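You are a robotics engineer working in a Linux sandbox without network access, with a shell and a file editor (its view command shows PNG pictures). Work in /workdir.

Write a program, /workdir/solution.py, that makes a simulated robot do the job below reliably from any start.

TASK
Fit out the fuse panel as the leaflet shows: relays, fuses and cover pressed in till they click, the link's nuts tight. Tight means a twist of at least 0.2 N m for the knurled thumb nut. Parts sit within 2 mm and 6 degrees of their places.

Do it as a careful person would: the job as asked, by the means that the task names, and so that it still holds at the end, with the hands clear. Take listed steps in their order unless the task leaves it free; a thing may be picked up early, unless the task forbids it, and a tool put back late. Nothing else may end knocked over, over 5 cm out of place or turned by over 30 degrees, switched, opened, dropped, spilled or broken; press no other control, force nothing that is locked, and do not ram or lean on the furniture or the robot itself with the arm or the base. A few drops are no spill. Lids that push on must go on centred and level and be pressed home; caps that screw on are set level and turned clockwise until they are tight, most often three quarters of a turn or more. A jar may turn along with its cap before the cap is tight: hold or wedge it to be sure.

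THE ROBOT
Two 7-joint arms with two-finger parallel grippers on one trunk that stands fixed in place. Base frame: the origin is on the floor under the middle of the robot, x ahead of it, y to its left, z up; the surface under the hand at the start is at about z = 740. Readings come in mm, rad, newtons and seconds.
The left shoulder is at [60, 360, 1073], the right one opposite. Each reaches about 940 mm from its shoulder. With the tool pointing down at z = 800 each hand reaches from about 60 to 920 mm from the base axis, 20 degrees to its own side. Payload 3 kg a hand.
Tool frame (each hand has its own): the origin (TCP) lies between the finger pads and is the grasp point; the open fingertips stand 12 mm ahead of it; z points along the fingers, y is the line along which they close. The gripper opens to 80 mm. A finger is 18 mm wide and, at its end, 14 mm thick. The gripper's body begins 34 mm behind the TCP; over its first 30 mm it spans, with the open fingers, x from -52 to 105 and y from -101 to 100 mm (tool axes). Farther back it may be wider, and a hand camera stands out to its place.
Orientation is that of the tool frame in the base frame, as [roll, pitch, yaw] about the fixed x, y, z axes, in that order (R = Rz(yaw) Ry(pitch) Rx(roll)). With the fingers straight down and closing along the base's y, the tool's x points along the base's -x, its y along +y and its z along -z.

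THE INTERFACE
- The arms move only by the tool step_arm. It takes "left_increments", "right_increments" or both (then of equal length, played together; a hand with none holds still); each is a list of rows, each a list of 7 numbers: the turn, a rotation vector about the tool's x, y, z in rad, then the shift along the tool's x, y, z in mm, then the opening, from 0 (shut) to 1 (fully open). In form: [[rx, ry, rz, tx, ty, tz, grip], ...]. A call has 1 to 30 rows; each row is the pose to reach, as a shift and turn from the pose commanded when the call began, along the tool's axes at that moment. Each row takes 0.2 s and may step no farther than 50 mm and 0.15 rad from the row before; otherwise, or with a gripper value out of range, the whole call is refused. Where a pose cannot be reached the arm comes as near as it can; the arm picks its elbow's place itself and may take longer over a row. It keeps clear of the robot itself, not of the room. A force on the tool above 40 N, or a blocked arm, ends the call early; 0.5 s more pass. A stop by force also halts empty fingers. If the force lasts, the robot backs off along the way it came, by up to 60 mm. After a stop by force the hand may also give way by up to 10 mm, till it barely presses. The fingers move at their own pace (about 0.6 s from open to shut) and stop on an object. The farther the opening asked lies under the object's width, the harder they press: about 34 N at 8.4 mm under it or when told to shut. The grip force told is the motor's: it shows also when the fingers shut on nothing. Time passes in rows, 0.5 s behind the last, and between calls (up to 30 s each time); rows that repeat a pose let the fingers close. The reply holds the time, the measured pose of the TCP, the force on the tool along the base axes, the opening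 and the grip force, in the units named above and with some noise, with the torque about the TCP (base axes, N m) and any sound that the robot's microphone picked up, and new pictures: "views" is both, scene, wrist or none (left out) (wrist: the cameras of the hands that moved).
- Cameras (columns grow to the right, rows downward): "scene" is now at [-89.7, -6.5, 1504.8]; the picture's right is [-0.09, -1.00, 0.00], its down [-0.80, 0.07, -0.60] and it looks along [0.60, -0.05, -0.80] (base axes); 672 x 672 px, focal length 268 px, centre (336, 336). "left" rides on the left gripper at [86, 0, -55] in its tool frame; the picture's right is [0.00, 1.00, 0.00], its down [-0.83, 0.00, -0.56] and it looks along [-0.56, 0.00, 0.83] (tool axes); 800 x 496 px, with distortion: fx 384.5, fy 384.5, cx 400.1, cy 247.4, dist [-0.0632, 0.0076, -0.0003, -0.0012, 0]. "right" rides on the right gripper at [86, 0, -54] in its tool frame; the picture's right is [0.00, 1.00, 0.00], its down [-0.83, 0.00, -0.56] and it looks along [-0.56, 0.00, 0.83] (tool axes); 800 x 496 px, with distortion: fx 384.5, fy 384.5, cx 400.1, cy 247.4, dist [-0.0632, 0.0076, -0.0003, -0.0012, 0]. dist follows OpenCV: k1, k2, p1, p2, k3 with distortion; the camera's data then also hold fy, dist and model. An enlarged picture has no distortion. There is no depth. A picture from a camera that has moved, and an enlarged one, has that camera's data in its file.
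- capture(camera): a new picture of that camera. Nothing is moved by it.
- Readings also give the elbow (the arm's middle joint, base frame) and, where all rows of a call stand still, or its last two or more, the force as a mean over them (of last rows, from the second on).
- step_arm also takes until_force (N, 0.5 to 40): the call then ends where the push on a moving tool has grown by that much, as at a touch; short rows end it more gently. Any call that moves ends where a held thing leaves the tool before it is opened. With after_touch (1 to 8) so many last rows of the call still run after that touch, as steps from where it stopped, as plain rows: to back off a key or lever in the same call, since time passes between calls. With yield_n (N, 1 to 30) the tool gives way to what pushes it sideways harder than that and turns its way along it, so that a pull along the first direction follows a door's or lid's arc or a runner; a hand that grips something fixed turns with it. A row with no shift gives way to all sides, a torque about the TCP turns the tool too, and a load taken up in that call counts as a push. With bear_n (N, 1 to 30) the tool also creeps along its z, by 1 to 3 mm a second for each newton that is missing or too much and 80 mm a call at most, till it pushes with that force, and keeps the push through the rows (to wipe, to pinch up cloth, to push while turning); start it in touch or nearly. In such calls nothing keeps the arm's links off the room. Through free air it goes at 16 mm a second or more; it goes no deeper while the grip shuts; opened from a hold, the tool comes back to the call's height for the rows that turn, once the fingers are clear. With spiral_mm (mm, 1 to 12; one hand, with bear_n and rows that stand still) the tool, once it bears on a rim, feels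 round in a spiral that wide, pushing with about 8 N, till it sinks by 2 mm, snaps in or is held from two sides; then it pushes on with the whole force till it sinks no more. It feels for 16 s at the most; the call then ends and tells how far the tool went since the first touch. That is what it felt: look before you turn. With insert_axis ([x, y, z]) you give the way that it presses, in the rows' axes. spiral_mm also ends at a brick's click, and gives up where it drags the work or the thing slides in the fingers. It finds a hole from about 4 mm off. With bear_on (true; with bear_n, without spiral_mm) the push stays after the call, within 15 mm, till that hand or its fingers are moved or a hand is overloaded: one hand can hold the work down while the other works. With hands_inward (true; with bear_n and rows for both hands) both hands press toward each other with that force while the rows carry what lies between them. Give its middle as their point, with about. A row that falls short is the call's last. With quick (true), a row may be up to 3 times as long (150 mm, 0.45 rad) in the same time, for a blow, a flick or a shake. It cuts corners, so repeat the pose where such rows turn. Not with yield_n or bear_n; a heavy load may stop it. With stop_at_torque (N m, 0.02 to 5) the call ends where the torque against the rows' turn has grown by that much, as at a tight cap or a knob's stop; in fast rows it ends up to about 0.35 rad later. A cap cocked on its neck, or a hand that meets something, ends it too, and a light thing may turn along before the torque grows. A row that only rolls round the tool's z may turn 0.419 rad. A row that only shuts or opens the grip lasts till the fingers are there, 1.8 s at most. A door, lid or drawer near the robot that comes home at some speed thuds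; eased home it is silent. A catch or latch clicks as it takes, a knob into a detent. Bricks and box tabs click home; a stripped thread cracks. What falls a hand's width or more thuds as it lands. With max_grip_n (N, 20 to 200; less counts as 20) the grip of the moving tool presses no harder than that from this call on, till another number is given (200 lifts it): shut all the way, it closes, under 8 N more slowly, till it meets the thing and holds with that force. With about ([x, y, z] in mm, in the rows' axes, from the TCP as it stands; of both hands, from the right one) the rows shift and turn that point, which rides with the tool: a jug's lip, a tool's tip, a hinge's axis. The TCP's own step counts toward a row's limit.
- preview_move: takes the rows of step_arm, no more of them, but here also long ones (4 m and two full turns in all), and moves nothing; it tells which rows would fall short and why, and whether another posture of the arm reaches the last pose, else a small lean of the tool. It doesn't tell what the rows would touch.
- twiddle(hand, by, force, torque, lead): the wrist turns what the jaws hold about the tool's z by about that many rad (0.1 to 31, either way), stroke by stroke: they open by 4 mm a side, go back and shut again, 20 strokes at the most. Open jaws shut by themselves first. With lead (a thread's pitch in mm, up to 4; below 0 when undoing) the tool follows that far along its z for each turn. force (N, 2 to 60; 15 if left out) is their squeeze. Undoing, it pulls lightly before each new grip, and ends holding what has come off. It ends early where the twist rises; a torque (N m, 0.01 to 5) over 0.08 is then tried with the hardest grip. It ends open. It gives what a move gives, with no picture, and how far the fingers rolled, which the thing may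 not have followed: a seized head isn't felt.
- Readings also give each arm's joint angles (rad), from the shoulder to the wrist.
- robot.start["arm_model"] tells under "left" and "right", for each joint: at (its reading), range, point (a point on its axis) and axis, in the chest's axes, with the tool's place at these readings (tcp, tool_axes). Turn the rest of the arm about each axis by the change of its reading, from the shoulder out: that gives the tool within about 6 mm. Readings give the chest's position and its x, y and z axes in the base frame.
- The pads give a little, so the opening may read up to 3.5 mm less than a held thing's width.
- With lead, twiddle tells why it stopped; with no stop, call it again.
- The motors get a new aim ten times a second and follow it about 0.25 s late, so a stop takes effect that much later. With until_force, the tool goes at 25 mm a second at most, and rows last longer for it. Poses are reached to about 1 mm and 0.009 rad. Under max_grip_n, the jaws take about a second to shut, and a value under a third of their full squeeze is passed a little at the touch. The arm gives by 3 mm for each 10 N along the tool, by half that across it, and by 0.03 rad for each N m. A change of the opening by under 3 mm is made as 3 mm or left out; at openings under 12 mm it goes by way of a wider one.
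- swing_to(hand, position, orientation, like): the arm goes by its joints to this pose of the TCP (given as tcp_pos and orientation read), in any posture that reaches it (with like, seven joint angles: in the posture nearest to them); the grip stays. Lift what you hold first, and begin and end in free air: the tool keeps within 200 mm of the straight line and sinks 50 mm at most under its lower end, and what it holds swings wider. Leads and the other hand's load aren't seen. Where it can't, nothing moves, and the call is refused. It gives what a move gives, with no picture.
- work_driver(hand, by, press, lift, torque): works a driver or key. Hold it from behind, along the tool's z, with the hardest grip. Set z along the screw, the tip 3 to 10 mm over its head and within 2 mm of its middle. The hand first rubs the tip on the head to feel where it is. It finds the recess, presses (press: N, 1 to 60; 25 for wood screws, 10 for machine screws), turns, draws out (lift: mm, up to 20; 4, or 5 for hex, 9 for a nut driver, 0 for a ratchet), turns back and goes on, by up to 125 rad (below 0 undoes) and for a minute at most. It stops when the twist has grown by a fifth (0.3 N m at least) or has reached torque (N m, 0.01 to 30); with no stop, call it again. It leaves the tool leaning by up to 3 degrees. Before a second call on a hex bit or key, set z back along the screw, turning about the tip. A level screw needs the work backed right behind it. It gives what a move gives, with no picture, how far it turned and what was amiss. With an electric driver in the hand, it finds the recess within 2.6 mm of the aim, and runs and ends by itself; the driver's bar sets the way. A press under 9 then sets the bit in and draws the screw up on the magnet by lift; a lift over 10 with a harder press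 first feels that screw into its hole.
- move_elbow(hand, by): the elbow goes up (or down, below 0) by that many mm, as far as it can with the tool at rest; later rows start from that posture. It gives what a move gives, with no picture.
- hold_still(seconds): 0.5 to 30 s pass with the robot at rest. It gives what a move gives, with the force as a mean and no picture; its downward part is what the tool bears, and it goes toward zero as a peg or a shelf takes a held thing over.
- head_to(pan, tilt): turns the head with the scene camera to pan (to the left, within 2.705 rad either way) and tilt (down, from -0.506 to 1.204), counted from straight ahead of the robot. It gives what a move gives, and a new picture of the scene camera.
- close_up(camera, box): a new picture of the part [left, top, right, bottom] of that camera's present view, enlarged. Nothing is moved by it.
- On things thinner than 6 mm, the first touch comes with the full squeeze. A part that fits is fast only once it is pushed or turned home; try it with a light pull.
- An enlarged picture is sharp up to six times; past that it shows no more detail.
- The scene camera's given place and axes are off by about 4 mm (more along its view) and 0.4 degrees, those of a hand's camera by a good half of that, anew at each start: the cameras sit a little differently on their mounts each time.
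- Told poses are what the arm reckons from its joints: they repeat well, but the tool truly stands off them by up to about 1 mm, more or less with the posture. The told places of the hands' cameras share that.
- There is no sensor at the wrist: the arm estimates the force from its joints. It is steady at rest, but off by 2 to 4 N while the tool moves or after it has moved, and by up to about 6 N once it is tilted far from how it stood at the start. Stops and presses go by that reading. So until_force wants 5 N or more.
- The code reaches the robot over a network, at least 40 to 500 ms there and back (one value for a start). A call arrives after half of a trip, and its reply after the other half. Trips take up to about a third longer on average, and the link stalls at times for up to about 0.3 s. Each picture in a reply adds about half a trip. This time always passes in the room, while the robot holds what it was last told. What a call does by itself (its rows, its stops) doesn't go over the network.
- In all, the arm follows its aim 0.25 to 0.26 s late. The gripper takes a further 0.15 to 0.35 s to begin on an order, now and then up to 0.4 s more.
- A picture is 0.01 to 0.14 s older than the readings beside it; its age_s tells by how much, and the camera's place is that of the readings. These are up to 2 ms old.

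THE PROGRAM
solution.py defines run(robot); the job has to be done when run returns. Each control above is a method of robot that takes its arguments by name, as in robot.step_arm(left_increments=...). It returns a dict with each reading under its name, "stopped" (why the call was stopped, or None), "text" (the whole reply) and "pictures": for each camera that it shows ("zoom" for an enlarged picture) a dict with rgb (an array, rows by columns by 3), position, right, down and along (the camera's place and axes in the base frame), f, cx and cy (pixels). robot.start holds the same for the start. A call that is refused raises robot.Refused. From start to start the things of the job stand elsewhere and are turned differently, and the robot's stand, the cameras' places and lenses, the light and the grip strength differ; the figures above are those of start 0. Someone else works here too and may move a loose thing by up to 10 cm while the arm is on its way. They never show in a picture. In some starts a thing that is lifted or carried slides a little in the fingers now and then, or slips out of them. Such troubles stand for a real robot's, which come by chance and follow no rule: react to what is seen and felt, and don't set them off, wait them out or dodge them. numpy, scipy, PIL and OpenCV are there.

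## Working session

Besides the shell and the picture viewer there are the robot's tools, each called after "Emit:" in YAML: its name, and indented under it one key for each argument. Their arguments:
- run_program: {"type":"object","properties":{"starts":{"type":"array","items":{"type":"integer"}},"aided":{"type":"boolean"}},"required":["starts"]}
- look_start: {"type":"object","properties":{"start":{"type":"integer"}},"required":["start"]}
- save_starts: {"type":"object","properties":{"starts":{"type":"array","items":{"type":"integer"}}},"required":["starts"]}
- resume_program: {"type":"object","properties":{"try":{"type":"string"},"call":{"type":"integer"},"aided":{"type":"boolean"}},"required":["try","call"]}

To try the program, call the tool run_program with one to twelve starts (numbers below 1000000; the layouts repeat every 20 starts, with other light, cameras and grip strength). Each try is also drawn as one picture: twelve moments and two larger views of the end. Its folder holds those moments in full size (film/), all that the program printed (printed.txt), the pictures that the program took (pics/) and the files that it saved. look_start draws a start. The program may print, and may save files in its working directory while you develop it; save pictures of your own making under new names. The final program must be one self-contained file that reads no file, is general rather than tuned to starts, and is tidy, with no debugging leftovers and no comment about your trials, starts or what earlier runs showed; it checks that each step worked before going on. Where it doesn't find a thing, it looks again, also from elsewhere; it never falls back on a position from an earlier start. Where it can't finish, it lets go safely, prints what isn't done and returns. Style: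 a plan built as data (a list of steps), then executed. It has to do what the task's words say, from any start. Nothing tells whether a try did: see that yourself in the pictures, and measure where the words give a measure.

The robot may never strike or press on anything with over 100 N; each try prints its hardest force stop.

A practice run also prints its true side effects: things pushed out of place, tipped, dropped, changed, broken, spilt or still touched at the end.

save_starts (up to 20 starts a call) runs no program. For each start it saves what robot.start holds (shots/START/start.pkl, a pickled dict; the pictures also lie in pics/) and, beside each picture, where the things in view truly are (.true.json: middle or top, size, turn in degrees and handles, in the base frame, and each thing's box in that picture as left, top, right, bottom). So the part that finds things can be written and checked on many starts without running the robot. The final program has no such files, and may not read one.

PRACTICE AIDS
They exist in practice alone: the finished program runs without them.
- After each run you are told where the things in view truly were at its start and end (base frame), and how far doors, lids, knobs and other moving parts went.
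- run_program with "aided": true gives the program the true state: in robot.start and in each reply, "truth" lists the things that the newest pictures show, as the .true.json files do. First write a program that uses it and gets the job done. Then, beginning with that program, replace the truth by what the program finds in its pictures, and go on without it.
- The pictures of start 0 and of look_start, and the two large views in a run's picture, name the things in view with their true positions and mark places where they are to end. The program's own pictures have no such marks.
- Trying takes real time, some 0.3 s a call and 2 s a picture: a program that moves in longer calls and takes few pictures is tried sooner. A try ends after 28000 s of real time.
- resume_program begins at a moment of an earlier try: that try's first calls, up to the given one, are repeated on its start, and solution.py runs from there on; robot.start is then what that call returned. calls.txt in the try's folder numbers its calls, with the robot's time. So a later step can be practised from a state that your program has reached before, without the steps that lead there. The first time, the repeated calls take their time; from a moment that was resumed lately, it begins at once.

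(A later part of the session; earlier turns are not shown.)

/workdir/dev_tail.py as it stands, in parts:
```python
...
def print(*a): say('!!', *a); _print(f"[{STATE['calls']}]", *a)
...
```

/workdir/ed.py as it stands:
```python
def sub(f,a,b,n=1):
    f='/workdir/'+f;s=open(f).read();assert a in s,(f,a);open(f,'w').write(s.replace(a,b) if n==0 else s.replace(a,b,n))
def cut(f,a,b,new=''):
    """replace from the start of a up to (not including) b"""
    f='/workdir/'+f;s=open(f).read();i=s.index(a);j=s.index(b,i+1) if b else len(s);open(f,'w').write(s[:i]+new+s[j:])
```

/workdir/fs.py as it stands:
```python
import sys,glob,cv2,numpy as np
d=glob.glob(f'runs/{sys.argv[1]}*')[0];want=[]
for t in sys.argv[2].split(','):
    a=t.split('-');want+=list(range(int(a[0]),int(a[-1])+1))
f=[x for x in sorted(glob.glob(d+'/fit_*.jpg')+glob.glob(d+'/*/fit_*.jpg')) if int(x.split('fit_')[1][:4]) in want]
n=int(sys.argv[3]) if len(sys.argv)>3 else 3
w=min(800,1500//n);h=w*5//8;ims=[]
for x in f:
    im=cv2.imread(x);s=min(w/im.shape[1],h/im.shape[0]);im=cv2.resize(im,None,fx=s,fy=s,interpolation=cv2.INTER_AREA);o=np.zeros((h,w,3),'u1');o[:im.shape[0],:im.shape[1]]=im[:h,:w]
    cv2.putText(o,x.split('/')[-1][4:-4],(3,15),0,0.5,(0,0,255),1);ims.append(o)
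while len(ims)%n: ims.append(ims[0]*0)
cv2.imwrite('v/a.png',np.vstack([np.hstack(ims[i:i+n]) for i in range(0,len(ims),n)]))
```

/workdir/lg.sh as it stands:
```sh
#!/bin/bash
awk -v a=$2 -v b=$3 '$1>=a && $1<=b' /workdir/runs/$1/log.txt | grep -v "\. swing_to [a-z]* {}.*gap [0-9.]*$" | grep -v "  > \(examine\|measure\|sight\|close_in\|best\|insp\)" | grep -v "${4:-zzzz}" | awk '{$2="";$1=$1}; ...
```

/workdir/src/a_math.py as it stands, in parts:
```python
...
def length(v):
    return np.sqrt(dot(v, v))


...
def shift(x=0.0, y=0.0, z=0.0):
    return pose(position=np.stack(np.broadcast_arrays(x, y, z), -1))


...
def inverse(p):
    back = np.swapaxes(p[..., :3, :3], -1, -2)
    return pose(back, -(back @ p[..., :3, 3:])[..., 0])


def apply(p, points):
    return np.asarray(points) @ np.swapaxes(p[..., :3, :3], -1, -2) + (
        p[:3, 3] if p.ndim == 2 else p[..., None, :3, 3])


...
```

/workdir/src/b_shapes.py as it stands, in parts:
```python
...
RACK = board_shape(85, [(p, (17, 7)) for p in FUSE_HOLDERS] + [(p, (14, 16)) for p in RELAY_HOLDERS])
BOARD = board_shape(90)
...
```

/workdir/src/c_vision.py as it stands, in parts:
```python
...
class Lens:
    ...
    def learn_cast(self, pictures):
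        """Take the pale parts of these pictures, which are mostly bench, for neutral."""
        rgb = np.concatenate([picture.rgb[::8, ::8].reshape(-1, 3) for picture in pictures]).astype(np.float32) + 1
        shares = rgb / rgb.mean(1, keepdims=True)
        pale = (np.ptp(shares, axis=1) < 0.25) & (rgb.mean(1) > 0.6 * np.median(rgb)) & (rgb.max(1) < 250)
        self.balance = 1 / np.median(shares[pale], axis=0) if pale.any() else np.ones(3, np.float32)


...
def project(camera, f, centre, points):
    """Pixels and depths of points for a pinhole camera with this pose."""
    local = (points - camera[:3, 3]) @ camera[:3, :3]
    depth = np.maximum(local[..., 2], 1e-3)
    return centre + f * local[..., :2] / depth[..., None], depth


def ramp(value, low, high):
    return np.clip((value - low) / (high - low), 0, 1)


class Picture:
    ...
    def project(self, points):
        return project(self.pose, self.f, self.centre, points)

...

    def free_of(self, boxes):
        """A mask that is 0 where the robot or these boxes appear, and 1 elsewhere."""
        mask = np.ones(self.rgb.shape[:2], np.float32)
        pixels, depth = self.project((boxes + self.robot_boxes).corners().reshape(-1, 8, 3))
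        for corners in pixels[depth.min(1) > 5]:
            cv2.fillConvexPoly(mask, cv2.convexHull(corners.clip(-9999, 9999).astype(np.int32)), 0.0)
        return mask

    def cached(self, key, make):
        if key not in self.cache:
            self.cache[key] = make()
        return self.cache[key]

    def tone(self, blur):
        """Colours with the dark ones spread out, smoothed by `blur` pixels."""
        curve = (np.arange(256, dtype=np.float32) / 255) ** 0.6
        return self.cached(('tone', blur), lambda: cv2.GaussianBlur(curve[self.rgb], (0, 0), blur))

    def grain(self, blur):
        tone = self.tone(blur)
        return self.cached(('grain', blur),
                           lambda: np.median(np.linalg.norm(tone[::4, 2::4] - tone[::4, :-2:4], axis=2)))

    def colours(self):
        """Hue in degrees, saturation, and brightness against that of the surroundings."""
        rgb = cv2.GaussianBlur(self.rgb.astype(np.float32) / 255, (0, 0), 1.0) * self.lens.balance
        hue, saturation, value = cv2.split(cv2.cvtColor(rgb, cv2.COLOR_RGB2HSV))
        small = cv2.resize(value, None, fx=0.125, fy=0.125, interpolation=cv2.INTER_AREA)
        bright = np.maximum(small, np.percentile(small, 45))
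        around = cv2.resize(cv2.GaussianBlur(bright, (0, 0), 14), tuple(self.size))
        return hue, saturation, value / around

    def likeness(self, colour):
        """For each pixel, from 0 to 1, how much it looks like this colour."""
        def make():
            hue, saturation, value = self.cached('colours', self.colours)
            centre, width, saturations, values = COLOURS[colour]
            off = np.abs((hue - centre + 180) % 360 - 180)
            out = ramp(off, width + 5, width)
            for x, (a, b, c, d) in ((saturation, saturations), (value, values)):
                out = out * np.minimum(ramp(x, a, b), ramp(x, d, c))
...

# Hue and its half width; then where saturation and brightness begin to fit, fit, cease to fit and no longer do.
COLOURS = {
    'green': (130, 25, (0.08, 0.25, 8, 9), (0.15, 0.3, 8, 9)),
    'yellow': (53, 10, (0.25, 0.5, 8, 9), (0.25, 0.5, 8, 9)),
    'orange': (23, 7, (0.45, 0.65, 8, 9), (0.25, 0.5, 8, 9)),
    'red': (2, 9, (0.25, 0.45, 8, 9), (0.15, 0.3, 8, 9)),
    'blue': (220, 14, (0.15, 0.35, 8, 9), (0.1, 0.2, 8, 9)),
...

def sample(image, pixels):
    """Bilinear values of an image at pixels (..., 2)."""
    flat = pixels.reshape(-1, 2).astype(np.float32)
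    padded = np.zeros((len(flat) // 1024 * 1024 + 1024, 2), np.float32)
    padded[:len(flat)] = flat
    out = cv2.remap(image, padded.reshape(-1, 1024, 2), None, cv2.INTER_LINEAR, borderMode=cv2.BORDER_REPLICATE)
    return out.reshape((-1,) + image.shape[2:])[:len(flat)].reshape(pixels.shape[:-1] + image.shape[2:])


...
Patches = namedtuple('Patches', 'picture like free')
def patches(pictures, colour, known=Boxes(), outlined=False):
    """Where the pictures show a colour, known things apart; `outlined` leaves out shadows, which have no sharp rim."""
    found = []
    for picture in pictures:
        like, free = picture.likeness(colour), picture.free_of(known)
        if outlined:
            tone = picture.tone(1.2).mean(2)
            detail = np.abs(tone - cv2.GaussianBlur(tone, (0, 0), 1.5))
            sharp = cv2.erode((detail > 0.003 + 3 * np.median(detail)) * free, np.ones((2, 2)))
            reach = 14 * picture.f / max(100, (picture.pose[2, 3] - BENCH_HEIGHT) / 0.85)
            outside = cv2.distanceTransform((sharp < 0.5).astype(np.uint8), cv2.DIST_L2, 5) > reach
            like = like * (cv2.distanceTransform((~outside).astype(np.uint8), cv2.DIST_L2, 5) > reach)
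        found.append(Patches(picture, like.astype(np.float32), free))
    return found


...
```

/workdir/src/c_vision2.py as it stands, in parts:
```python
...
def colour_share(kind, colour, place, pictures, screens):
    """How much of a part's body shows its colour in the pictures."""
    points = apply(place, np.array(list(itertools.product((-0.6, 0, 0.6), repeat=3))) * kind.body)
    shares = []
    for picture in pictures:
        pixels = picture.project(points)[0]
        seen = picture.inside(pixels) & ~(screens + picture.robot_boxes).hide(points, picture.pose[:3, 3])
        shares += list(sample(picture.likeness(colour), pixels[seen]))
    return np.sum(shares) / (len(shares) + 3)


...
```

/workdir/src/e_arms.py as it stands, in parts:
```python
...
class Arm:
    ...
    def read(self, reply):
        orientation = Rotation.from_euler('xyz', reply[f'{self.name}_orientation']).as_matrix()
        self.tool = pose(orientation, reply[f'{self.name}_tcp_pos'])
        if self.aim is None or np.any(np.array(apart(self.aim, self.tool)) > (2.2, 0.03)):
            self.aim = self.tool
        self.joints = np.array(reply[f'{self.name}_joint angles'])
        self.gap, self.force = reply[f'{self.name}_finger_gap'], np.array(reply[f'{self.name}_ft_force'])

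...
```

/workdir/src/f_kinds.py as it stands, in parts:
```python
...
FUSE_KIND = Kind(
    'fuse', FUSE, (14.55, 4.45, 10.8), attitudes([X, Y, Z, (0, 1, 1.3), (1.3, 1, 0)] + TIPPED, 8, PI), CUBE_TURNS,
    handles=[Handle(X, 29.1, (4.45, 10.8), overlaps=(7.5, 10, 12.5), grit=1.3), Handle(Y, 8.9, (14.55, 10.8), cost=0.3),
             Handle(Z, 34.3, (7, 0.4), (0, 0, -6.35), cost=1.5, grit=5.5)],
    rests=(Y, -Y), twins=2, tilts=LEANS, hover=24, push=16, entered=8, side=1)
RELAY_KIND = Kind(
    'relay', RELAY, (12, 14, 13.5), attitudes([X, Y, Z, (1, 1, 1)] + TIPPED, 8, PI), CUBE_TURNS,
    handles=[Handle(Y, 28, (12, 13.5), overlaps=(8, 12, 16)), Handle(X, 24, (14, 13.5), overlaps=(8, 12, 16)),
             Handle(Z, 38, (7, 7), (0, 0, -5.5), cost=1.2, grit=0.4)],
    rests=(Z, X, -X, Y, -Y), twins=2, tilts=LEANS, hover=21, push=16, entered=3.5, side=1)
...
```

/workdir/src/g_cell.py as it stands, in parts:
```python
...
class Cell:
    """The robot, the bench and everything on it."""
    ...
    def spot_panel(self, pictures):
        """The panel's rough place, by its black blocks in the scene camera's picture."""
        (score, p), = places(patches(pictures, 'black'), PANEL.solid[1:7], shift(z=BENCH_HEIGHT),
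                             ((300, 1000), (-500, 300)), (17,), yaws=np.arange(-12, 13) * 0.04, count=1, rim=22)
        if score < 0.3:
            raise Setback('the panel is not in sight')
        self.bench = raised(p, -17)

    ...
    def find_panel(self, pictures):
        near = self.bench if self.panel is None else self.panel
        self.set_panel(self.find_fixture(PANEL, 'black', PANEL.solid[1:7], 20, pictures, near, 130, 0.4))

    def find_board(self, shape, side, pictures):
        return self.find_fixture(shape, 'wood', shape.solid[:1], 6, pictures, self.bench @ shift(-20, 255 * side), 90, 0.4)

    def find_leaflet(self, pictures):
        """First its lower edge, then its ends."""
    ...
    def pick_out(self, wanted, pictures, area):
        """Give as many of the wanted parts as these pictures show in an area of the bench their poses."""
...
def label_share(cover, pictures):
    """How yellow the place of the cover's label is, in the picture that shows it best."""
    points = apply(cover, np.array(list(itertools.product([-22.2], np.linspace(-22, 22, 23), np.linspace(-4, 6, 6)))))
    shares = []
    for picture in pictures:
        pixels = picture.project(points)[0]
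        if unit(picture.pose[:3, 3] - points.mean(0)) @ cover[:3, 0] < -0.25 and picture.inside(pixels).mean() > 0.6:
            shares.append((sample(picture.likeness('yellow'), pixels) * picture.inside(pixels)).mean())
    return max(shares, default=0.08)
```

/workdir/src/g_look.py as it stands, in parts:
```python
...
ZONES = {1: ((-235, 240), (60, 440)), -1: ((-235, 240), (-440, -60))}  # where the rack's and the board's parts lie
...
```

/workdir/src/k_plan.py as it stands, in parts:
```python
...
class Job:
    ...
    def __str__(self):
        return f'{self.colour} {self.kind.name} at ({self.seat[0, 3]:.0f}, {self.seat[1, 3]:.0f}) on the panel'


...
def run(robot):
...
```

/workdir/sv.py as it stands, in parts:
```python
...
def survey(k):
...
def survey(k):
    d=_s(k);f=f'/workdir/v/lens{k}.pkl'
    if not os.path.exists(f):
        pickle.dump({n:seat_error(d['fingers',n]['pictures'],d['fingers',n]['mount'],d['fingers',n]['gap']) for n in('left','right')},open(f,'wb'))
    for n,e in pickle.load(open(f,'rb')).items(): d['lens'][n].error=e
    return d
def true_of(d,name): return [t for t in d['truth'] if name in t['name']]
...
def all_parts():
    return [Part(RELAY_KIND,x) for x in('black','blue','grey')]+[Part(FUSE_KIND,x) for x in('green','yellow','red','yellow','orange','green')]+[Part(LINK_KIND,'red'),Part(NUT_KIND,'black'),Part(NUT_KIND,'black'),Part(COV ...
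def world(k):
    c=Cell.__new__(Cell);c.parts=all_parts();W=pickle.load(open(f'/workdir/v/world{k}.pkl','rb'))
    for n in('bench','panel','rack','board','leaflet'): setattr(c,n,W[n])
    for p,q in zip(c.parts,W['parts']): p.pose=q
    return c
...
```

```bash
cd /workdir && grep -E "> pick_up|> hand_over|> put_down|> work_on|= h[0-9N]|left the tool|> lower" runs/018_start8/log.txt | awk '{$2="";$1=$1};1' | sed -E 's/\[ +/[/g; s/ in tool//; s/; the commanded.*//; s/F \[.*stopped/ /; s/ on the panel//; s/gap/g/' | cut -c1-100 | head -120
```

```text
43  > work_on black relay at (48, 84)
43  > pick_up
55  = h0[-6.9 0. 13.6] up[-0.99, 0.0, 0.13] g27.2 sup0.75/83 terr[-1. -1. -1.]
55  > hand_over left cost0.0 h1 tilt0.00
59  = h0[-6.8 0.2 14. ] up[-0.99, 0.0, 0.12] g27.2 sup0.78/78 terr[-1.6 -1.6 -0.6]
68  = h1[-0.7 -0.1 14.8] up[-0.01, -0.01, -1.0] g23.2 sup0.80/62 terr[-1.8 1.6 -0.4]
68  > lower_into_seat right
71  = h1[-0.7 0.4 14.1] up[-0.01, -0.01, -1.0] g23.2 sup0.69/62 terr[-0.3 0.7 -0.5]
74  = h1[-0.6 0.6 14. ] up[-0.0, -0.0, -1.0] g23.2 sup0.66/62 terr[0.1 1. -0.9]
85  = h1[-1. 0.2 14.1] up[-0.01, -0.0, -1.0] g23.2 sup0.67/62 terr[-0.4 1.7 -1.2]
85  > lower_into_seat right
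87  = h1[-0.5 0.7 14.2] up[-0.0, -0.01, -1.0] g23.2 sup0.67/62 terr[-0.2 1.6 -1.1]
90  = h1[-0.5 0.5 13.6] up[-0.0, -0.0, -1.0] g23.2 sup0.66/62 terr[-0.4 1.3 -0.2]
101  = h1[-0.6 0.6 14.5] up[-0.01, -0.0, -1.0] g23.2 sup0.67/62 terr[-0.2 0.7 -0.7]
101  > lower_into_seat right
103  = h1[-0.5 0.4 13.7] up[-0.01, -0.01, -1.0] g23.2 sup0.67/62 terr[-0.4 0.7 -0.2]
106  = h1[-0.6 0.6 13.7] up[0.0, -0.0, -1.0] g23.2 sup0.66/62 terr[-0.4 1.2 -0.7]
117  = h1[-0.5 0.4 14.1] up[-0.0, -0.0, -1.0] g23.2 sup0.67/62 terr[-0.7 1.4 -1.1]
117  > lower_into_seat right
119  = h1[-0.3 0.8 14.2] up[0.0, -0.0, -1.0] g23.2 sup0.68/61 terr[-0.2 1.5 -0.9]
122  = h1[-0.6 0.6 13.6] up[-0.01, -0.0, -1.0] g23.2 sup0.65/62 terr[0.2 0.5 -0.4]
133  = h1[-0.9 0.4 13.8] up[-0.0, -0.0, -1.0] g23.2 sup0.67/62 terr[-0. 1.6 -0.7]
133  > lower_into_seat right
135  = h1[-0.4 0.7 15. ] up[-0.0, -0.0, -1.0] g23.2 sup0.67/61 terr[-0.5 1.1 -0.5]
138  = h1[-0.8 0.6 14.4] up[-0.01, -0.0, -1.0] g23.2 sup0.66/62 terr[0.1 1.1 -1.1]
148  > put_down right
154  > work_on blue relay at (48, 36)
154  > pick_up
167  = h0[-15.1 0.2 5.3] up[-0.99, 0.0, -0.12] g27.4 sup0.75/70 terr[-0.7 -0.4 -0.9]
167  > hand_over left cost0.0 h0 tilt0.00
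170  = h0[-15.4 0. 6.4] up[-0.99, -0.0, -0.16] g27.4 sup0.78/74 terr[-1.7 -1.6 -0.6]
179  = h0[-1.4 -0.1 14.1] up[0.04, 0.0, -1.0] g27.2 sup0.85/66 terr[-0.3 1.7 -0.4]
179  > lower_into_seat right
182  = h0[-0.6 0.1 13.2] up[0.02, 0.0, -1.0] g27.2 sup0.85/66 terr[0.2 0.3 -0.9]
185  = h0[-0.3 -0. 13.4] up[0.06, 0.0, -1.0] g27.2 sup0.86/66 terr[-0.3 0.2 -0.8]
188  = h0[-0.3 0.5 13.3] up[0.02, 0.01, -1.0] g27.2 sup0.86/61 terr[-0.6 0.3 -1. ]
191  = h0[-0.8 0.4 13. ] up[0.02, 0.0, -1.0] g27.2 sup0.88/61 terr[0.2 -0.2 -0.5]
202  = h0[-0.8 0.2 13.1] up[0.02, 0.0, -1.0] g27.2 sup0.87/61 terr[0.4 -0.2 -0.6]
202  > lower_into_seat right
204  = h0[-0.6 0.1 13.7] up[0.06, 0.0, -1.0] g27.2 sup0.86/66 terr[0.5 -0.1 -1. ]
207  = h0[-0.6 -0. 13.1] up[0.06, 0.0, -1.0] g27.2 sup0.84/66 terr[-0.2 -0.1 -0.9]
218  = h0[-0.6 0.2 14.5] up[0.06, 0.0, -1.0] g27.2 sup0.88/61 terr[-0.2 0.4 -1.4]
218  > lower_into_seat right
220  = h0[-0.7 0.4 13.4] up[0.06, 0.0, -1.0] g27.2 sup0.88/61 terr[-0.1 0.4 -1.2]
223  = h0[-0.7 -0.1 13.1] up[0.06, 0.0, -1.0] g27.2 sup0.85/66 terr[-0.2 0.1 -0.8]
234  = h0[-1. 0.3 13.7] up[0.02, 0.0, -1.0] g27.2 sup0.88/61 terr[0.4 0.6 -0.9]
234  > lower_into_seat right
236  = h0[-0.5 0.2 13.4] up[0.06, 0.0, -1.0] g27.2 sup0.88/61 terr[0.2 0.2 -1.2]
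239  = h0[-0.7 0. 13.3] up[0.06, 0.0, -1.0] g27.2 sup0.85/66 terr[-0.1 -0.4 -0.8]
250  = h0[-1.2 0.5 13.1] up[0.02, 0.01, -1.0] g27.2 sup0.88/61 terr[0.4 -0.2 -0.9]
250  > lower_into_seat right
252  = h0[-0.6 0.3 13.6] up[0.06, 0.0, -1.0] g27.2 sup0.87/61 terr[-0.2 -0.5 -0.6]
255  = h0[-0.3 0.2 12.9] up[0.02, 0.0, -1.0] g27.2 sup0.87/61 terr[-0.3 -0.1 -0.1]
258  = h0[-0.4 0.7 12.9] up[0.02, 0.01, -1.0] g27.2 sup0.87/61 terr[0.1 0.2 -0.8]
268  > put_down right
274  > work_on grey relay at (48, -12)
274  > pick_up
287  = h0[-11. 0.2 11.3] up[-1.0, -0.0, 0.01] g27.2 sup0.72/77 terr[0.7 -0.4 -1. ]
287  > hand_over left cost0.0 h1 tilt0.00
290  = h0[-11. 0.2 11.1] up[-1.0, 0.0, 0.02] g27.2 sup0.67/77 terr[-0.5 -1.2 -0.6]
299  = h1[0.3 -0.3 13.1] up[-0.01, 0.0, -1.0] g23.2 sup0.74/63 terr[-0.3 1.5 -0.1]
299  > lower_into_seat right
301  = h1[0.6 0.4 13.2] up[0.0, -0.0, -1.0] g23.2 sup0.68/62 terr[-0.4 1.2 -0. ]
304  = h1[0.7 0.5 12.9] up[-0.02, 0.0, -1.0] g23.2 sup0.63/62 terr[-0.4 1.1 -0.8]
315  = h1[0.5 0.5 12.4] up[-0.03, 0.0, -1.0] g23.2 sup0.69/63 terr[-0.4 1. -0.2]
315  > lower_into_seat right
317  = h1[1.1 0.5 12.7] up[-0.03, 0.0, -1.0] g23.2 sup0.64/62 terr[-0.3 0.7 -0.2]
320  = h1[0.5 0.4 13.3] up[-0.02, 0.0, -1.0] g23.2 sup0.66/63 terr[0.3 1.1 -0.2]
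331  = h1[0.5 0.4 12.8] up[-0.02, 0.0, -1.0] g23.2 sup0.68/63 terr[-0.1 0.5 -0.6]
331  > lower_into_seat right
333  = h1[0.2 0.3 13.3] up[-0.03, 0.0, -1.0] g23.2 sup0.71/62 terr[0. 1.1 -0.9]
336  = h1[0.1 0.6 12.8] up[-0.02, 0.0, -1.0] g23.2 sup0.68/61 terr[-0. 1.2 -0.7]
347  = h1[-0.4 0.5 15.1] up[-0.1, -0.0, -0.99] g23.2 sup0.58/64 terr[-0.4 1.1 -2.3]
347  > lower_into_seat right
349  = h1[0.2 0.3 13.9] up[-0.03, 0.0, -1.0] g23.2 sup0.72/62 terr[-0.2 0.7 -0.7]
352  = h1[0.4 0.8 13.3] up[-0.02, 0.0, -1.0] g23.2 sup0.67/62 terr[-0.3 1. -0.1]
363  = h1[0.5 0.5 13.1] up[-0.04, 0.0, -1.0] g23.2 sup0.70/62 terr[0. 0.6 -0.5]
363  > lower_into_seat right
365  = h1[-0.1 0.1 13.1] up[-0.02, 0.0, -1.0] g23.2 sup0.71/62 terr[-0.2 1.3 -0.6]
368  = h1[0.7 0.5 12.6] up[-0.03, 0.0, -1.0] g23.2 sup0.65/63 terr[-0.1 0.4 -0.1]
378  > put_down right
384  > work_on black relay at (48, 84)
384  > pick_up
397  = h1[1.1 0.5 7.5] up[-0.01, 0.0, -1.0] g23.4 sup0.63/68 terr[-0.4 -0.9 -1.3]
397  > lower_into_seat left
399  = h1[0.6 0.2 6.7] up[-0.02, 0.0, -1.0] g23.4 sup0.80/68 terr[-0.9 -0.8 -0.5]
402  = h1[0.9 0.2 7.7] up[0.01, 0.0, -1.0] g23.4 sup0.81/67 terr[-0.9 -0.9 -0.7]
413  = h1[0.9 0.3 7. ] up[-0.02, 0.0, -1.0] g23.4 sup0.80/68 terr[-1. -0.5 -1. ]
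413  > lower_into_seat left
415  = h1[0.9 0.4 6.9] up[-0.02, 0.0, -1.0] g23.5 sup0.81/68 terr[-0.9 -0.7 -1.2]
418  = h1[1.1 0.4 7. ] up[0.01, 0.0, -1.0] g23.5 sup0.82/67 terr[-0.1 -0.6 -0.6]
429  = h1[0.5 0.6 6.9] up[-0.01, 0.0, -1.0] g23.5 sup0.80/68 terr[-0.9 -0.3 -1.2]
429  > lower_into_seat left
431  = h1[1.2 0.4 7.3] up[-0.02, 0.0, -1.0] g23.5 sup0.80/68 terr[-0.7 -0.4 -1.5]
434  = h1[1. 0.6 6.5] up[0.0, 0.0, -1.0] g23.5 sup0.82/67 terr[-0.7 -0.2 -0.7]
445  = h1[0.9 0.7 6.9] up[-0.02, 0.0, -1.0] g23.5 sup0.80/68 terr[-0.3 -0.7 -0.8]
445  > lower_into_seat left
447  = h1[1. 0.2 7. ] up[-0.01, 0.0, -1.0] g23.5 sup0.81/68 terr[-0.1 -0.7 -0.7]
450  = h1[1. 0. 6.5] up[-0.01, 0.0, -1.0] g23.5 sup0.82/68 terr[-1. -0.8 -0.8]
461  = h1[1.3 0.6 6.8] up[-0.02, 0.0, -1.0] g23.5 sup0.81/68 terr[-0.5 -0.1 -0.7]
461  > lower_into_seat left
463  = h1[0.4 0.1 7.1] up[0.0, 0.0, -1.0] g23.5 sup0.81/67 terr[-0.4 -0.4 -1. ]
466  = h1[0.5 0.2 6.8] up[0.0, 0.0, -1.0] g23.5 sup0.80/67 terr[-0.7 -0.8 -1.6]
476  > put_down left
482  > work_on blue relay at (48, 36)
482  > pick_up
494  = h0[4.1 0.3 10.7] up[-0.02, 0.01, -1.0] g27.2 sup0.89/62 terr[-0.1 0.1 -1.2]
494  > lower_into_seat left
496  = h0[4.2 0.4 14.2] up[0.06, 0.0, -1.0] g27.2 sup0.84/62 terr[0.3 -1.2 -1.5]
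499  = h0[3.9 0.5 13.7] up[0.05, 0.01, -1.0] g27.2 sup0.85/62 terr[-0.2 -1.4 -0.7]
510  = h0[4.2 0.4 13.8] up[0.04, 0.0, -1.0] g27.2 sup0.86/62 terr[0.1 -0.7 -1.2]
510  > lower_into_seat left
512  = h0[4. 0.2 14. ] up[0.06, 0.0, -1.0] g27.2 sup0.87/62 terr[-0.1 -0.6 -1.4]
515  = h0[4.6 0.4 13.8] up[0.05, 0.01, -1.0] g27.2 sup0.84/62 terr[0.1 -0.9 -1.1]
526  = h0[4.2 0.4 14.4] up[0.04, 0.0, -1.0] g27.2 sup0.85/62 terr[0.4 -1.3 -1.1]
526  > lower_into_seat left
528  = h0[5.2 0.2 14. ] up[0.04, 0.0, -1.0] g27.2 sup0.84/62 terr[1.2 -1.5 -0.8]
531  = h0[4.2 0.2 13.7] up[0.05, 0.0, -1.0] g27.2 sup0.85/62 terr[0.2 -0.5 -0.2]
542  = h0[4.4 0.6 13.5] up[0.05, 0.01, -1.0] g27.2 sup0.86/62 terr[-0.3 -1.1 -0.8]
542  > lower_into_seat left
```

```bash
cd /workdir && python3 - <<'E'
import re
for d in ('runs/018_start8','runs/018_start7'):
    prev=None;out=[]
    for l in open(d+'/log.txt'):
        t=l.split()
        if '> pick_up' in l or '> hand_over' in l or '> put_down' in l:
            out.append(f"{t[0]}:{t[3][:4]}"); 
            if 'pick' in l: prev=None
        if 'left the tool' in l: out.append(f"SLIP@{t[0]}({t[3]},t{t[1]})")
        m=re.search(r'= h(\w+) in tool\[(.*?)\] up\[(.*?)\] gap(\S+)',l)
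        if m:
            import numpy as np
            p=np.array(m[2].split(),float);u=np.array(m[3].split(','),float)
            if prev is not None and prev[0]==m[1] and abs(float(m[4])-prev[3])<1 and np.abs(u-prev[2]).max()<0.5 and np.linalg.norm(p-prev[1])>1.9: out.append(f"slide@{t[0]}{(p-prev[1]).round(1).tolist()} r{np.linalg.norm(u-prev[2]):.2f}")
            prev=(m[1],p,u,float(m[4]))
    print(d,' '.join(out))
E
grep -n "tool_in" src/*.py; tail -3 runs/018_start8/printed.txt | cut -c1-200
```

```text
runs/018_start8 43:pick 55:hand 148:put_ 154:pick 167:hand 268:put_ 274:pick 287:hand slide@347[-0.5, -0.1, 2.3] r0.08 378:put_ 384:pick 476:put_ 482:pick slide@496[0.1, 0.1, 3.5] r0.08 573:put_ 579:pick slide@596[1.9, -0.2, -1.5] r0.03 slide@599[-1.7, 0.0, 1.6] r0.02 slide@602[2.1, 0.0, -2.2] r0.03 slide@614[-2.7, -0.2, 2.7] r0.04 slide@619[2.6, 0.1, -2.4] r0.03 slide@622[-2.4, 0.1, 2.4] r0.04 slide@625[1.6, 0.0, -1.7] r0.04 slide@637[-1.8, -0.1, 1.8] r0.03 slide@674[2.2, 0.2, -1.9] r0.04 slide@677[-1.7, 0.1, 1.4] r0.03 690:put_ 696:pick slide@711[1.7, 0.9, -0.4] r0.01 788:put_ 794:pick 886:put_ 892:pick 984:put_ 990:pick 1002:hand slide@1023[-2.0, 0.0, 1.3] r0.09 1037:pick 1050:hand 1056:hand slide@1072[-0.2, 0.5, 2.5] r0.02 1073:put_ 1078:pick 1085:pick 1090:pick 1103:hand 1120:put_ 1125:pick slide@1140[0.1, 0.1, 4.7] r0.01 1154:pick 1166:pick 1178:hand 1190:put_ 1196:pick 1207:pick 1221:hand 1250:pick 1262:put_ 1268:pick 1280:hand 1286:hand 1293:hand 1306:put_ 1311:pick 1318:pick 1329:pick 1341:hand 1370:pick 1383:hand SLIP@1385(swing_to,t2550) 1392:pick 1406:hand 1436:pick 1449:hand 1478:pick 1488:pick 1500:put_ 1506:pick 1533:pick 1545:put_ 1551:pick 1580:pick 1594:put_ SLIP@1595(swing_to,t3121) 1602:pick 1630:pick slide@1648[3.4, 0.1, -0.3] r0.00 slide@1651[-2.9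, -0.4, -0.5] r0.01
runs/018_start7 43:pick 55:hand slide@75[1.1, -0.2, -3.1] r0.21 slide@78[-2.6, -0.1, 3.8] r0.03 slide@90[1.2, 0.0, -2.5] r0.20 slide@93[-0.7, -0.3, 2.7] r0.20 slide@96[1.3, 0.2, -3.4] r0.19 slide@108[-2.1, 0.2, 3.6] r0.20 129:put_ SLIP@130(step_arm,t257)
src/e_arms.py:83:    def tool_in(self, picture):
[1482] red battery link at (0, -88) on the panel: the red battery link no longer lies where it did
[1596] black thumb nut at (-30, -88) on the panel: the black thumb nut slipped out of the right hand
real5857 cpu387 clock3430 calls1664 pics530
```

```bash
cd /workdir && ./lg.sh 018_start8 579 640 | grep "= h" | head -8; ./lg.sh 018_start8 590 603 | head -30 | cut -c1-120; python3 fs.py 018_start8 592,596,599,602 2
```

```text
591  = h0 in tool[-6.3 0.4 15.3] up[0.02, 0.01, -1.0] gap27.0 sup0.71/58 terr[-0.1 0.4 -1.7]
593  = h0 in tool[-5.8 0.4 14.8] up[-0.01, 0.0, -1.0] gap27.0 sup0.75/60 terr[0.3 -1. -0.5]
596  = h0 in tool[-3.9 0.2 13.3] up[0.02, 0.01, -1.0] gap27.0 sup0.69/58 terr[1.9 -1. 0.7]
599  = h0 in tool[-5.6 0.2 14.9] up[-0.0, 0.01, -1.0] gap27.0 sup0.72/60 terr[0.5 -1. -0.1]
602  = h0 in tool[-3.5 0.2 12.7] up[0.03, 0.01, -1.0] gap27.0 sup0.66/62 terr[2.1 -1.2 1.8]
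614  = h0 in tool[-6.2 -0. 15.4] up[-0.01, 0.01, -1.0] gap27.0 sup0.77/61 terr[0. -1.2 -0.7]
616  = h0 in tool[-6. 0.1 15. ] up[-0.0, 0.0, -1.0] gap27.0 sup0.78/60 terr[0.2 -0.4 -0.9]
619  = h0 in tool[-3.4 0.2 12.6] up[0.03, 0.01, -1.0] gap27.0 sup0.64/61 terr[2.6 -1.2 1.2]
590  . left [398.4 36.9 833.1] F [-1.2 0.7 -2. ] gap 27.0
590  aimerr [0.2 -0.2 -0.4] 0.007
591  = h0 in tool[-6.3 0.4 15.3] up[0.02, 0.01, -1.0] gap27.0 sup0.71/58 terr[-0.1 0.4 -1.7]
591  > lower_into_seat left
593  = h0 in tool[-5.8 0.4 14.8] up[-0.01, 0.0, -1.0] gap27.0 sup0.75/60 terr[0.3 -1. -0.5]
594  = [580.2 -89.9 739. ] yaw-0.29 sup0.81/257
595  . left {uf: 7.0} [634. -101.8 808.5] F [-1. 1.4 0.2] gap 27.0
595  aimerr [-0.1 -0. 0.3] 0.005
596  = h0 in tool[-3.9 0.2 13.3] up[0.02, 0.01, -1.0] gap27.0 sup0.69/58 terr[1.9 -1. 0.7]
597  = [580.1 -89.9 738.9] yaw-0.29 sup0.77/236
598  . left {uf: 7.0} [631.7 -101.8 807.4] F [0.3 2. -0.5] gap 27.0
598  aimerr [0. 0.1 0.6] 0.003
599  = h0 in tool[-5.6 0.2 14.9] up[-0.0, 0.01, -1.0] gap27.0 sup0.72/60 terr[0.5 -1. -0.1]
600  = [580.3 -90.1 739.1] yaw-0.29 sup0.77/248
601  . left {uf: 7.0} [633.8 -102. 808. ] F [-0.3 2.5 0. ] gap 27.0
601  aimerr [-0.2 0.1 -0.5] 0.003
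602  = h0 in tool[-3.5 0.2 12.7] up[0.03, 0.01, -1.0] gap27.0 sup0.66/62 terr[2.1 -1.2 1.8]
603  = [580.1 -90. 739. ] yaw-0.29 sup0.76/236
```

View /workdir/v/a.png

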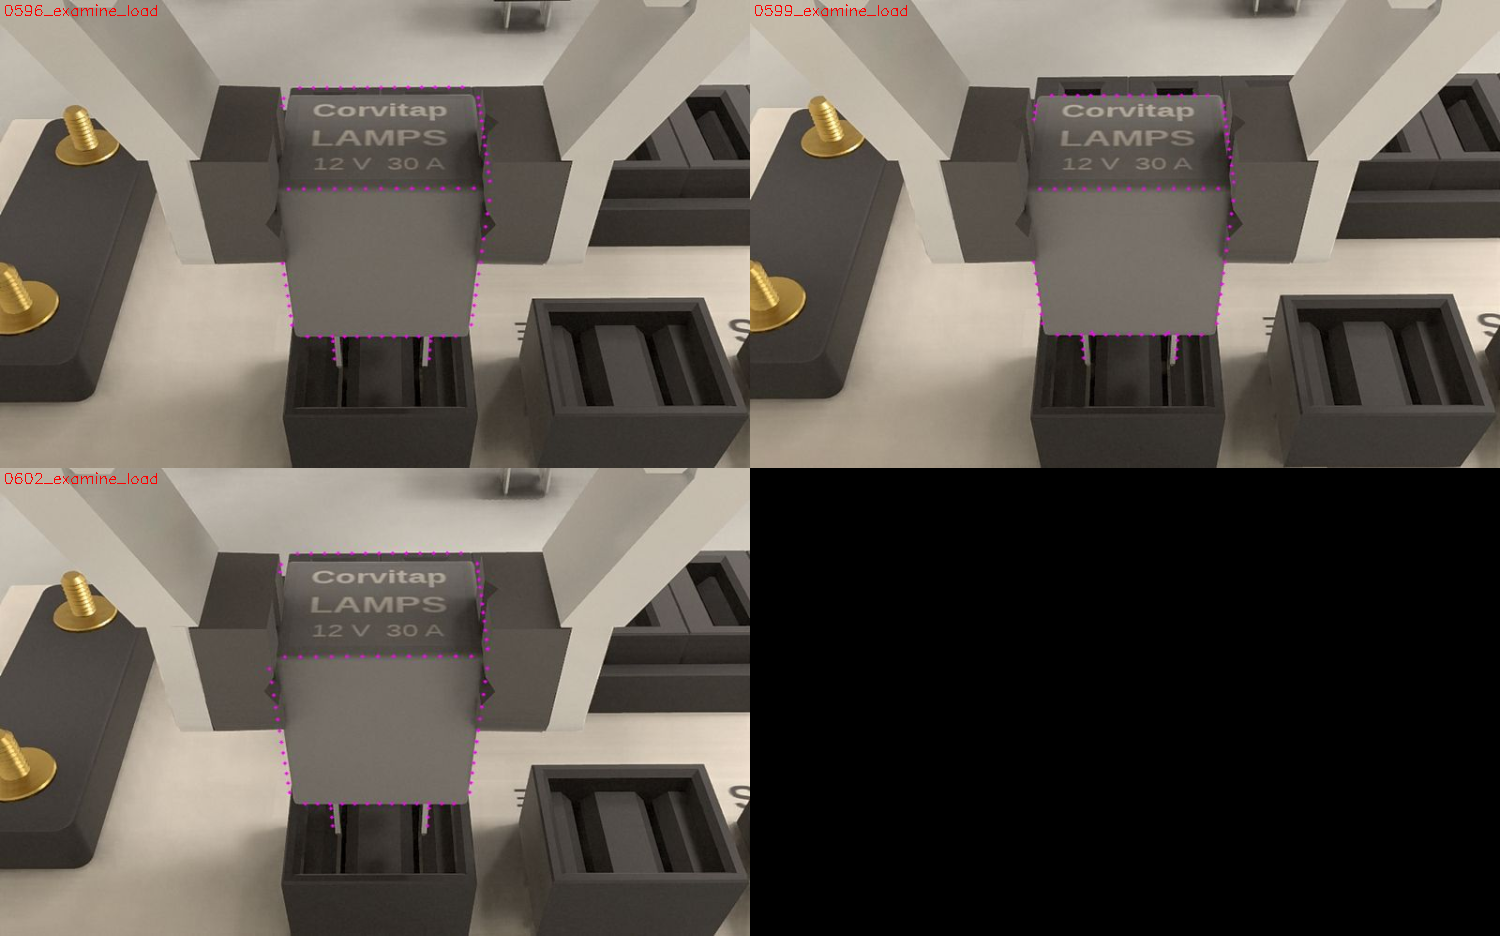

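```bash
cd /workdir && cp -r src src_ctx4 && python3 - <<'E'
from ed import *
cut('src/c_vision.py','    def free_of(self, boxes):','# Hue and its half width','''    def free_of(self, boxes):
        """A mask that is empty where the robot or these boxes appear."""
        mask = np.full(self.rgb.shape[:2], 255, np.uint8)
        pixels, depth = self.project((boxes + self.robot_boxes).corners().reshape(-1, 8, 3))
        for corners in pixels[depth.min(1) > 5]:
            cv2.fillConvexPoly(mask, cv2.convexHull(corners.clip(-9999, 9999).astype(np.int32)), 0)
        return mask

    def cached(self, key, make):
        if key not in self.cache:
            self.cache[key] = make()
        return self.cache[key]

    def tone(self, blur):
        """Colours with the dark ones spread out, smoothed by `blur` pixels."""
        return self.cached(('tone', blur), lambda: cv2.GaussianBlur(TONE_CURVE[self.rgb], (0, 0), blur))

    def grain(self, blur):
        def make():
            rows = self.tone(blur)[::4]
            return np.median(length(shares(rows[:, 2::4]) - shares(rows[:, :-2:4])))
        return self.cached(('grain', blur), make)

    def colours(self):
        """Hue in steps of two degrees, saturation, and brightness against that of the surroundings, all in bytes."""
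        rgb = cv2.GaussianBlur(shares(self.rgb), (0, 0), 1.0) * self.lens.balance
        hue, saturation, value = cv2.split(cv2.cvtColor(rgb, cv2.COLOR_RGB2HSV))
        small = cv2.resize(value, None, fx=0.125, fy=0.125, interpolation=cv2.INTER_AREA)
        bright = np.maximum(small, np.percentile(small, 45))
        around = cv2.resize(cv2.GaussianBlur(bright, (0, 0), 14), tuple(self.size))
        return [cv2.convertScaleAbs(x) for x in (hue / 2, 255 * saturation, 128 * value / around)]

    def likeness(self, colour):
        """For each pixel, how much it looks like this colour."""
        if self.cache.get('colour') != colour:
            centre, width, saturations, values = COLOURS[colour]
            levels = np.arange(256)
            tables = [ramp(np.abs((2 * levels - centre + 180) % 360 - 180), width + 5, width)]
            tables += [np.minimum(ramp(x, a, b), ramp(x, d, c))
                       for x, (a, b, c, d) in ((levels / 255, saturations), (levels / 128, values))]
            a, b, c = (cv2.LUT(x, table.astype(np.float32)) for x, table in zip(self.cached('colours', self.colours), tables))
            self.cache.update(colour=colour, likeness=cv2.convertScaleAbs(a * b * c, alpha=255))
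        return self.cache['likeness']


TONE_CURVE = (65535 * (np.arange(256) / 255) ** 0.6).astype(np.uint16)
''')
sub('src/c_vision.py','''def sample(image, pixels):
    """Bilinear values of an image at pixels (..., 2)."""''','''def shares(image):
    """An image's whole numbers as values from 0 to 1."""
    return image * np.float32(1 / np.iinfo(image.dtype).max)


def sample(image, pixels):
    """Bilinear values of an image, from 0 to 1, at pixels (..., 2)."""''')
sub('src/c_vision.py',"    return out.reshape((-1,) + image.shape[2:])[:len(flat)].reshape(pixels.shape[:-1] + image.shape[2:])","    return shares(out.reshape((-1,) + image.shape[2:])[:len(flat)].reshape(pixels.shape[:-1] + image.shape[2:]))")
sub('src/c_vision.py',"tone = picture.tone(1.2).mean(2)","tone = cv2.GaussianBlur(shares(picture.tone(0.8)) @ np.full(3, 1 / 3, np.float32), (0, 0), 0.9)")
sub('src/c_vision.py',"sharp = cv2.erode((detail > 0.003 + 3 * np.median(detail)) * free, np.ones((2, 2)))","sharp = cv2.erode((detail > 0.003 + 3 * np.median(detail[::3, ::3])) * free, np.ones((2, 2)))")
sub('src/c_vision.py',"(sharp < 0.5)","(sharp == 0)")
sub('src/c_vision.py',"Patches(picture, like.astype(np.float32), free)","Patches(picture, like, free)")
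sub('src/c_vision.py',"        shares = rgb / rgb.mean(1, keepdims=True)\n        pale = (np.ptp(shares, axis=1)","        mix = rgb / rgb.mean(1, keepdims=True)\n        pale = (np.ptp(mix, axis=1)")
sub('src/c_vision.py',"np.median(shares[pale], axis=0)","np.median(mix[pale], axis=0)")
sub('src/c_vision2.py',"    shares = []\n","    likes = []\n");sub('src/c_vision2.py',"shares += list","likes += list");sub('src/c_vision2.py',"np.sum(shares) / (len(shares) + 3)","np.sum(likes) / (len(likes) + 3)")
sub('src/g_cell.py',"    shares = []\n","    likes = []\n");sub('src/g_cell.py',"shares.append(","likes.append(");sub('src/g_cell.py',"max(shares,","max(likes,")
E
cat > t8.py <<'E'
exec(open('sv.py').read())
import resource
OFF={'fuse':6.35,'relay':5.5,'thumb nut':6,'battery link':1.5,'cover':0}
def fake(k):
    d=survey(k)
    c=Cell.__new__(Cell);c.parts=all_parts();c.moved=set()
    c.bench=c.panel=c.rack=c.board=c.leaflet=None
    return d,c
def go(k,save=True):
    d,c=fake(k);t=time.process_time()
    c.spot_panel(d['scene0']);c.find_panel(d['mid'])
    p=d['scene0'][0];p.lens.error=inverse(p.told)@shift(*(c.panel-c.bench)[:2,3])@p.told
    c.bench=c.panel
    c.find_leaflet(d['scene0']+d['scene'][:1]+d['mid']) if 0 else None
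    c.leaflet=world(k).leaflet
    c.board=c.find_board(BOARD,-1,d['right'])
    c.pick_out(c.parts[9:],d['right']+d['mid'],ZONES[-1]);del d['right']
    c.rack=c.find_board(RACK,1,d['left'])
    c.pick_out(c.parts[:9],d['left']+d['mid'],ZONES[1])
    print(k,end=': ')
    for part in c.parts:
        if part.pose is None: print('MISSING',part,end=' ');continue
        T=[x for x in true_of(d,part.kind.name) if part.kind not in(FUSE_KIND,RELAY_KIND) or part.colour in x['name']]
        T=[x for x in T if 'board' not in x['name'] and 'panel' not in x['name']]
        if not T: print('?',end=' ');continue
        cen=apply(part.pose,(0,0,-OFF[part.kind.name]));x=min(T,key=lambda x:np.linalg.norm(cen-x['centre']));e=np.linalg.norm(cen-x['centre']+Z*1.3)
        print(f'{e:.1f}'+('!'+str(part) if e>2.5 else ''),end=' ')
    print(f'{time.process_time()-t:.0f}s',resource.getrusage(0).ru_maxrss//1024,'MB')
    if save: pickle.dump(dict(bench=c.bench,panel=c.panel,rack=c.rack,board=c.board,leaflet=c.leaflet,parts=[p.pose for p in c.parts]),open(f'v/world{k}.pkl','wb'))
    sys.stdout.flush()
if sys.argv[1]=='p':
    import cProfile,pstats
    cProfile.run('go(8,False)','/tmp/prof');pstats.Stats('/tmp/prof').sort_stats('tottime').print_stats(16)
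else:
    for k in map(int,sys.argv[1:]): go(k,False)
E
export OMP_NUM_THREADS=1 OPENBLAS_NUM_THREADS=1; python3 t8.py p 2>&1 | cut -c1-130 | grep -v "^$"
```

```text
8: 1.7 1.0 2.1 1.5 0.6 0.7 1.4 1.2 1.4 0.8 1.0 1.2 0.7 68s 264 MB
Fri Dec 25 20:59:51 2026    /tmp/prof
         5663222 function calls (5650993 primitive calls) in 67.950 seconds
   Ordered by: internal time
   List reduced from 449 to 16 due to restriction <16>
   ncalls  tottime  percall  cumtime  percall filename:lineno(function)
     1977   12.172    0.006   36.405    0.018 <string>:536(nearest_edges)
    10657   11.357    0.001   11.357    0.001 {remap}
     1977    5.643    0.003   19.528    0.010 <string>:507(outline)
     7908    4.885    0.001   18.222    0.002 <string>:546(<genexpr>)
    48679    4.224    0.000    4.224    0.000 {built-in method numpy._core._multiarray_umath.c_einsum}
     5983    3.274    0.001    7.781    0.001 <string>:160(each_hides)
       66    2.853    0.043   62.200    0.942 <string>:578(fit)
      884    2.080    0.002    2.080    0.002 {filter2D}
    10772    1.673    0.000    1.789    0.000 <string>:490(shares)
    37920    1.487    0.000    1.487    0.000 {method 'astype' of 'numpy.ndarray' objects}
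    12173    1.481    0.000    1.982    0.000 <string>:144(local)
     6789    1.427    0.000    1.427    0.000 <string>:396(project)
    14115    1.200    0.000    2.688    0.000 <string>:29(unit)
        1    1.070    1.070    2.280    2.280 <string>:779(lid_places)
     2108    0.871    0.000   19.120    0.009 {built-in method builtins.sum}
    10657    0.864    0.000   15.904    0.001 <string>:495(sample)
```

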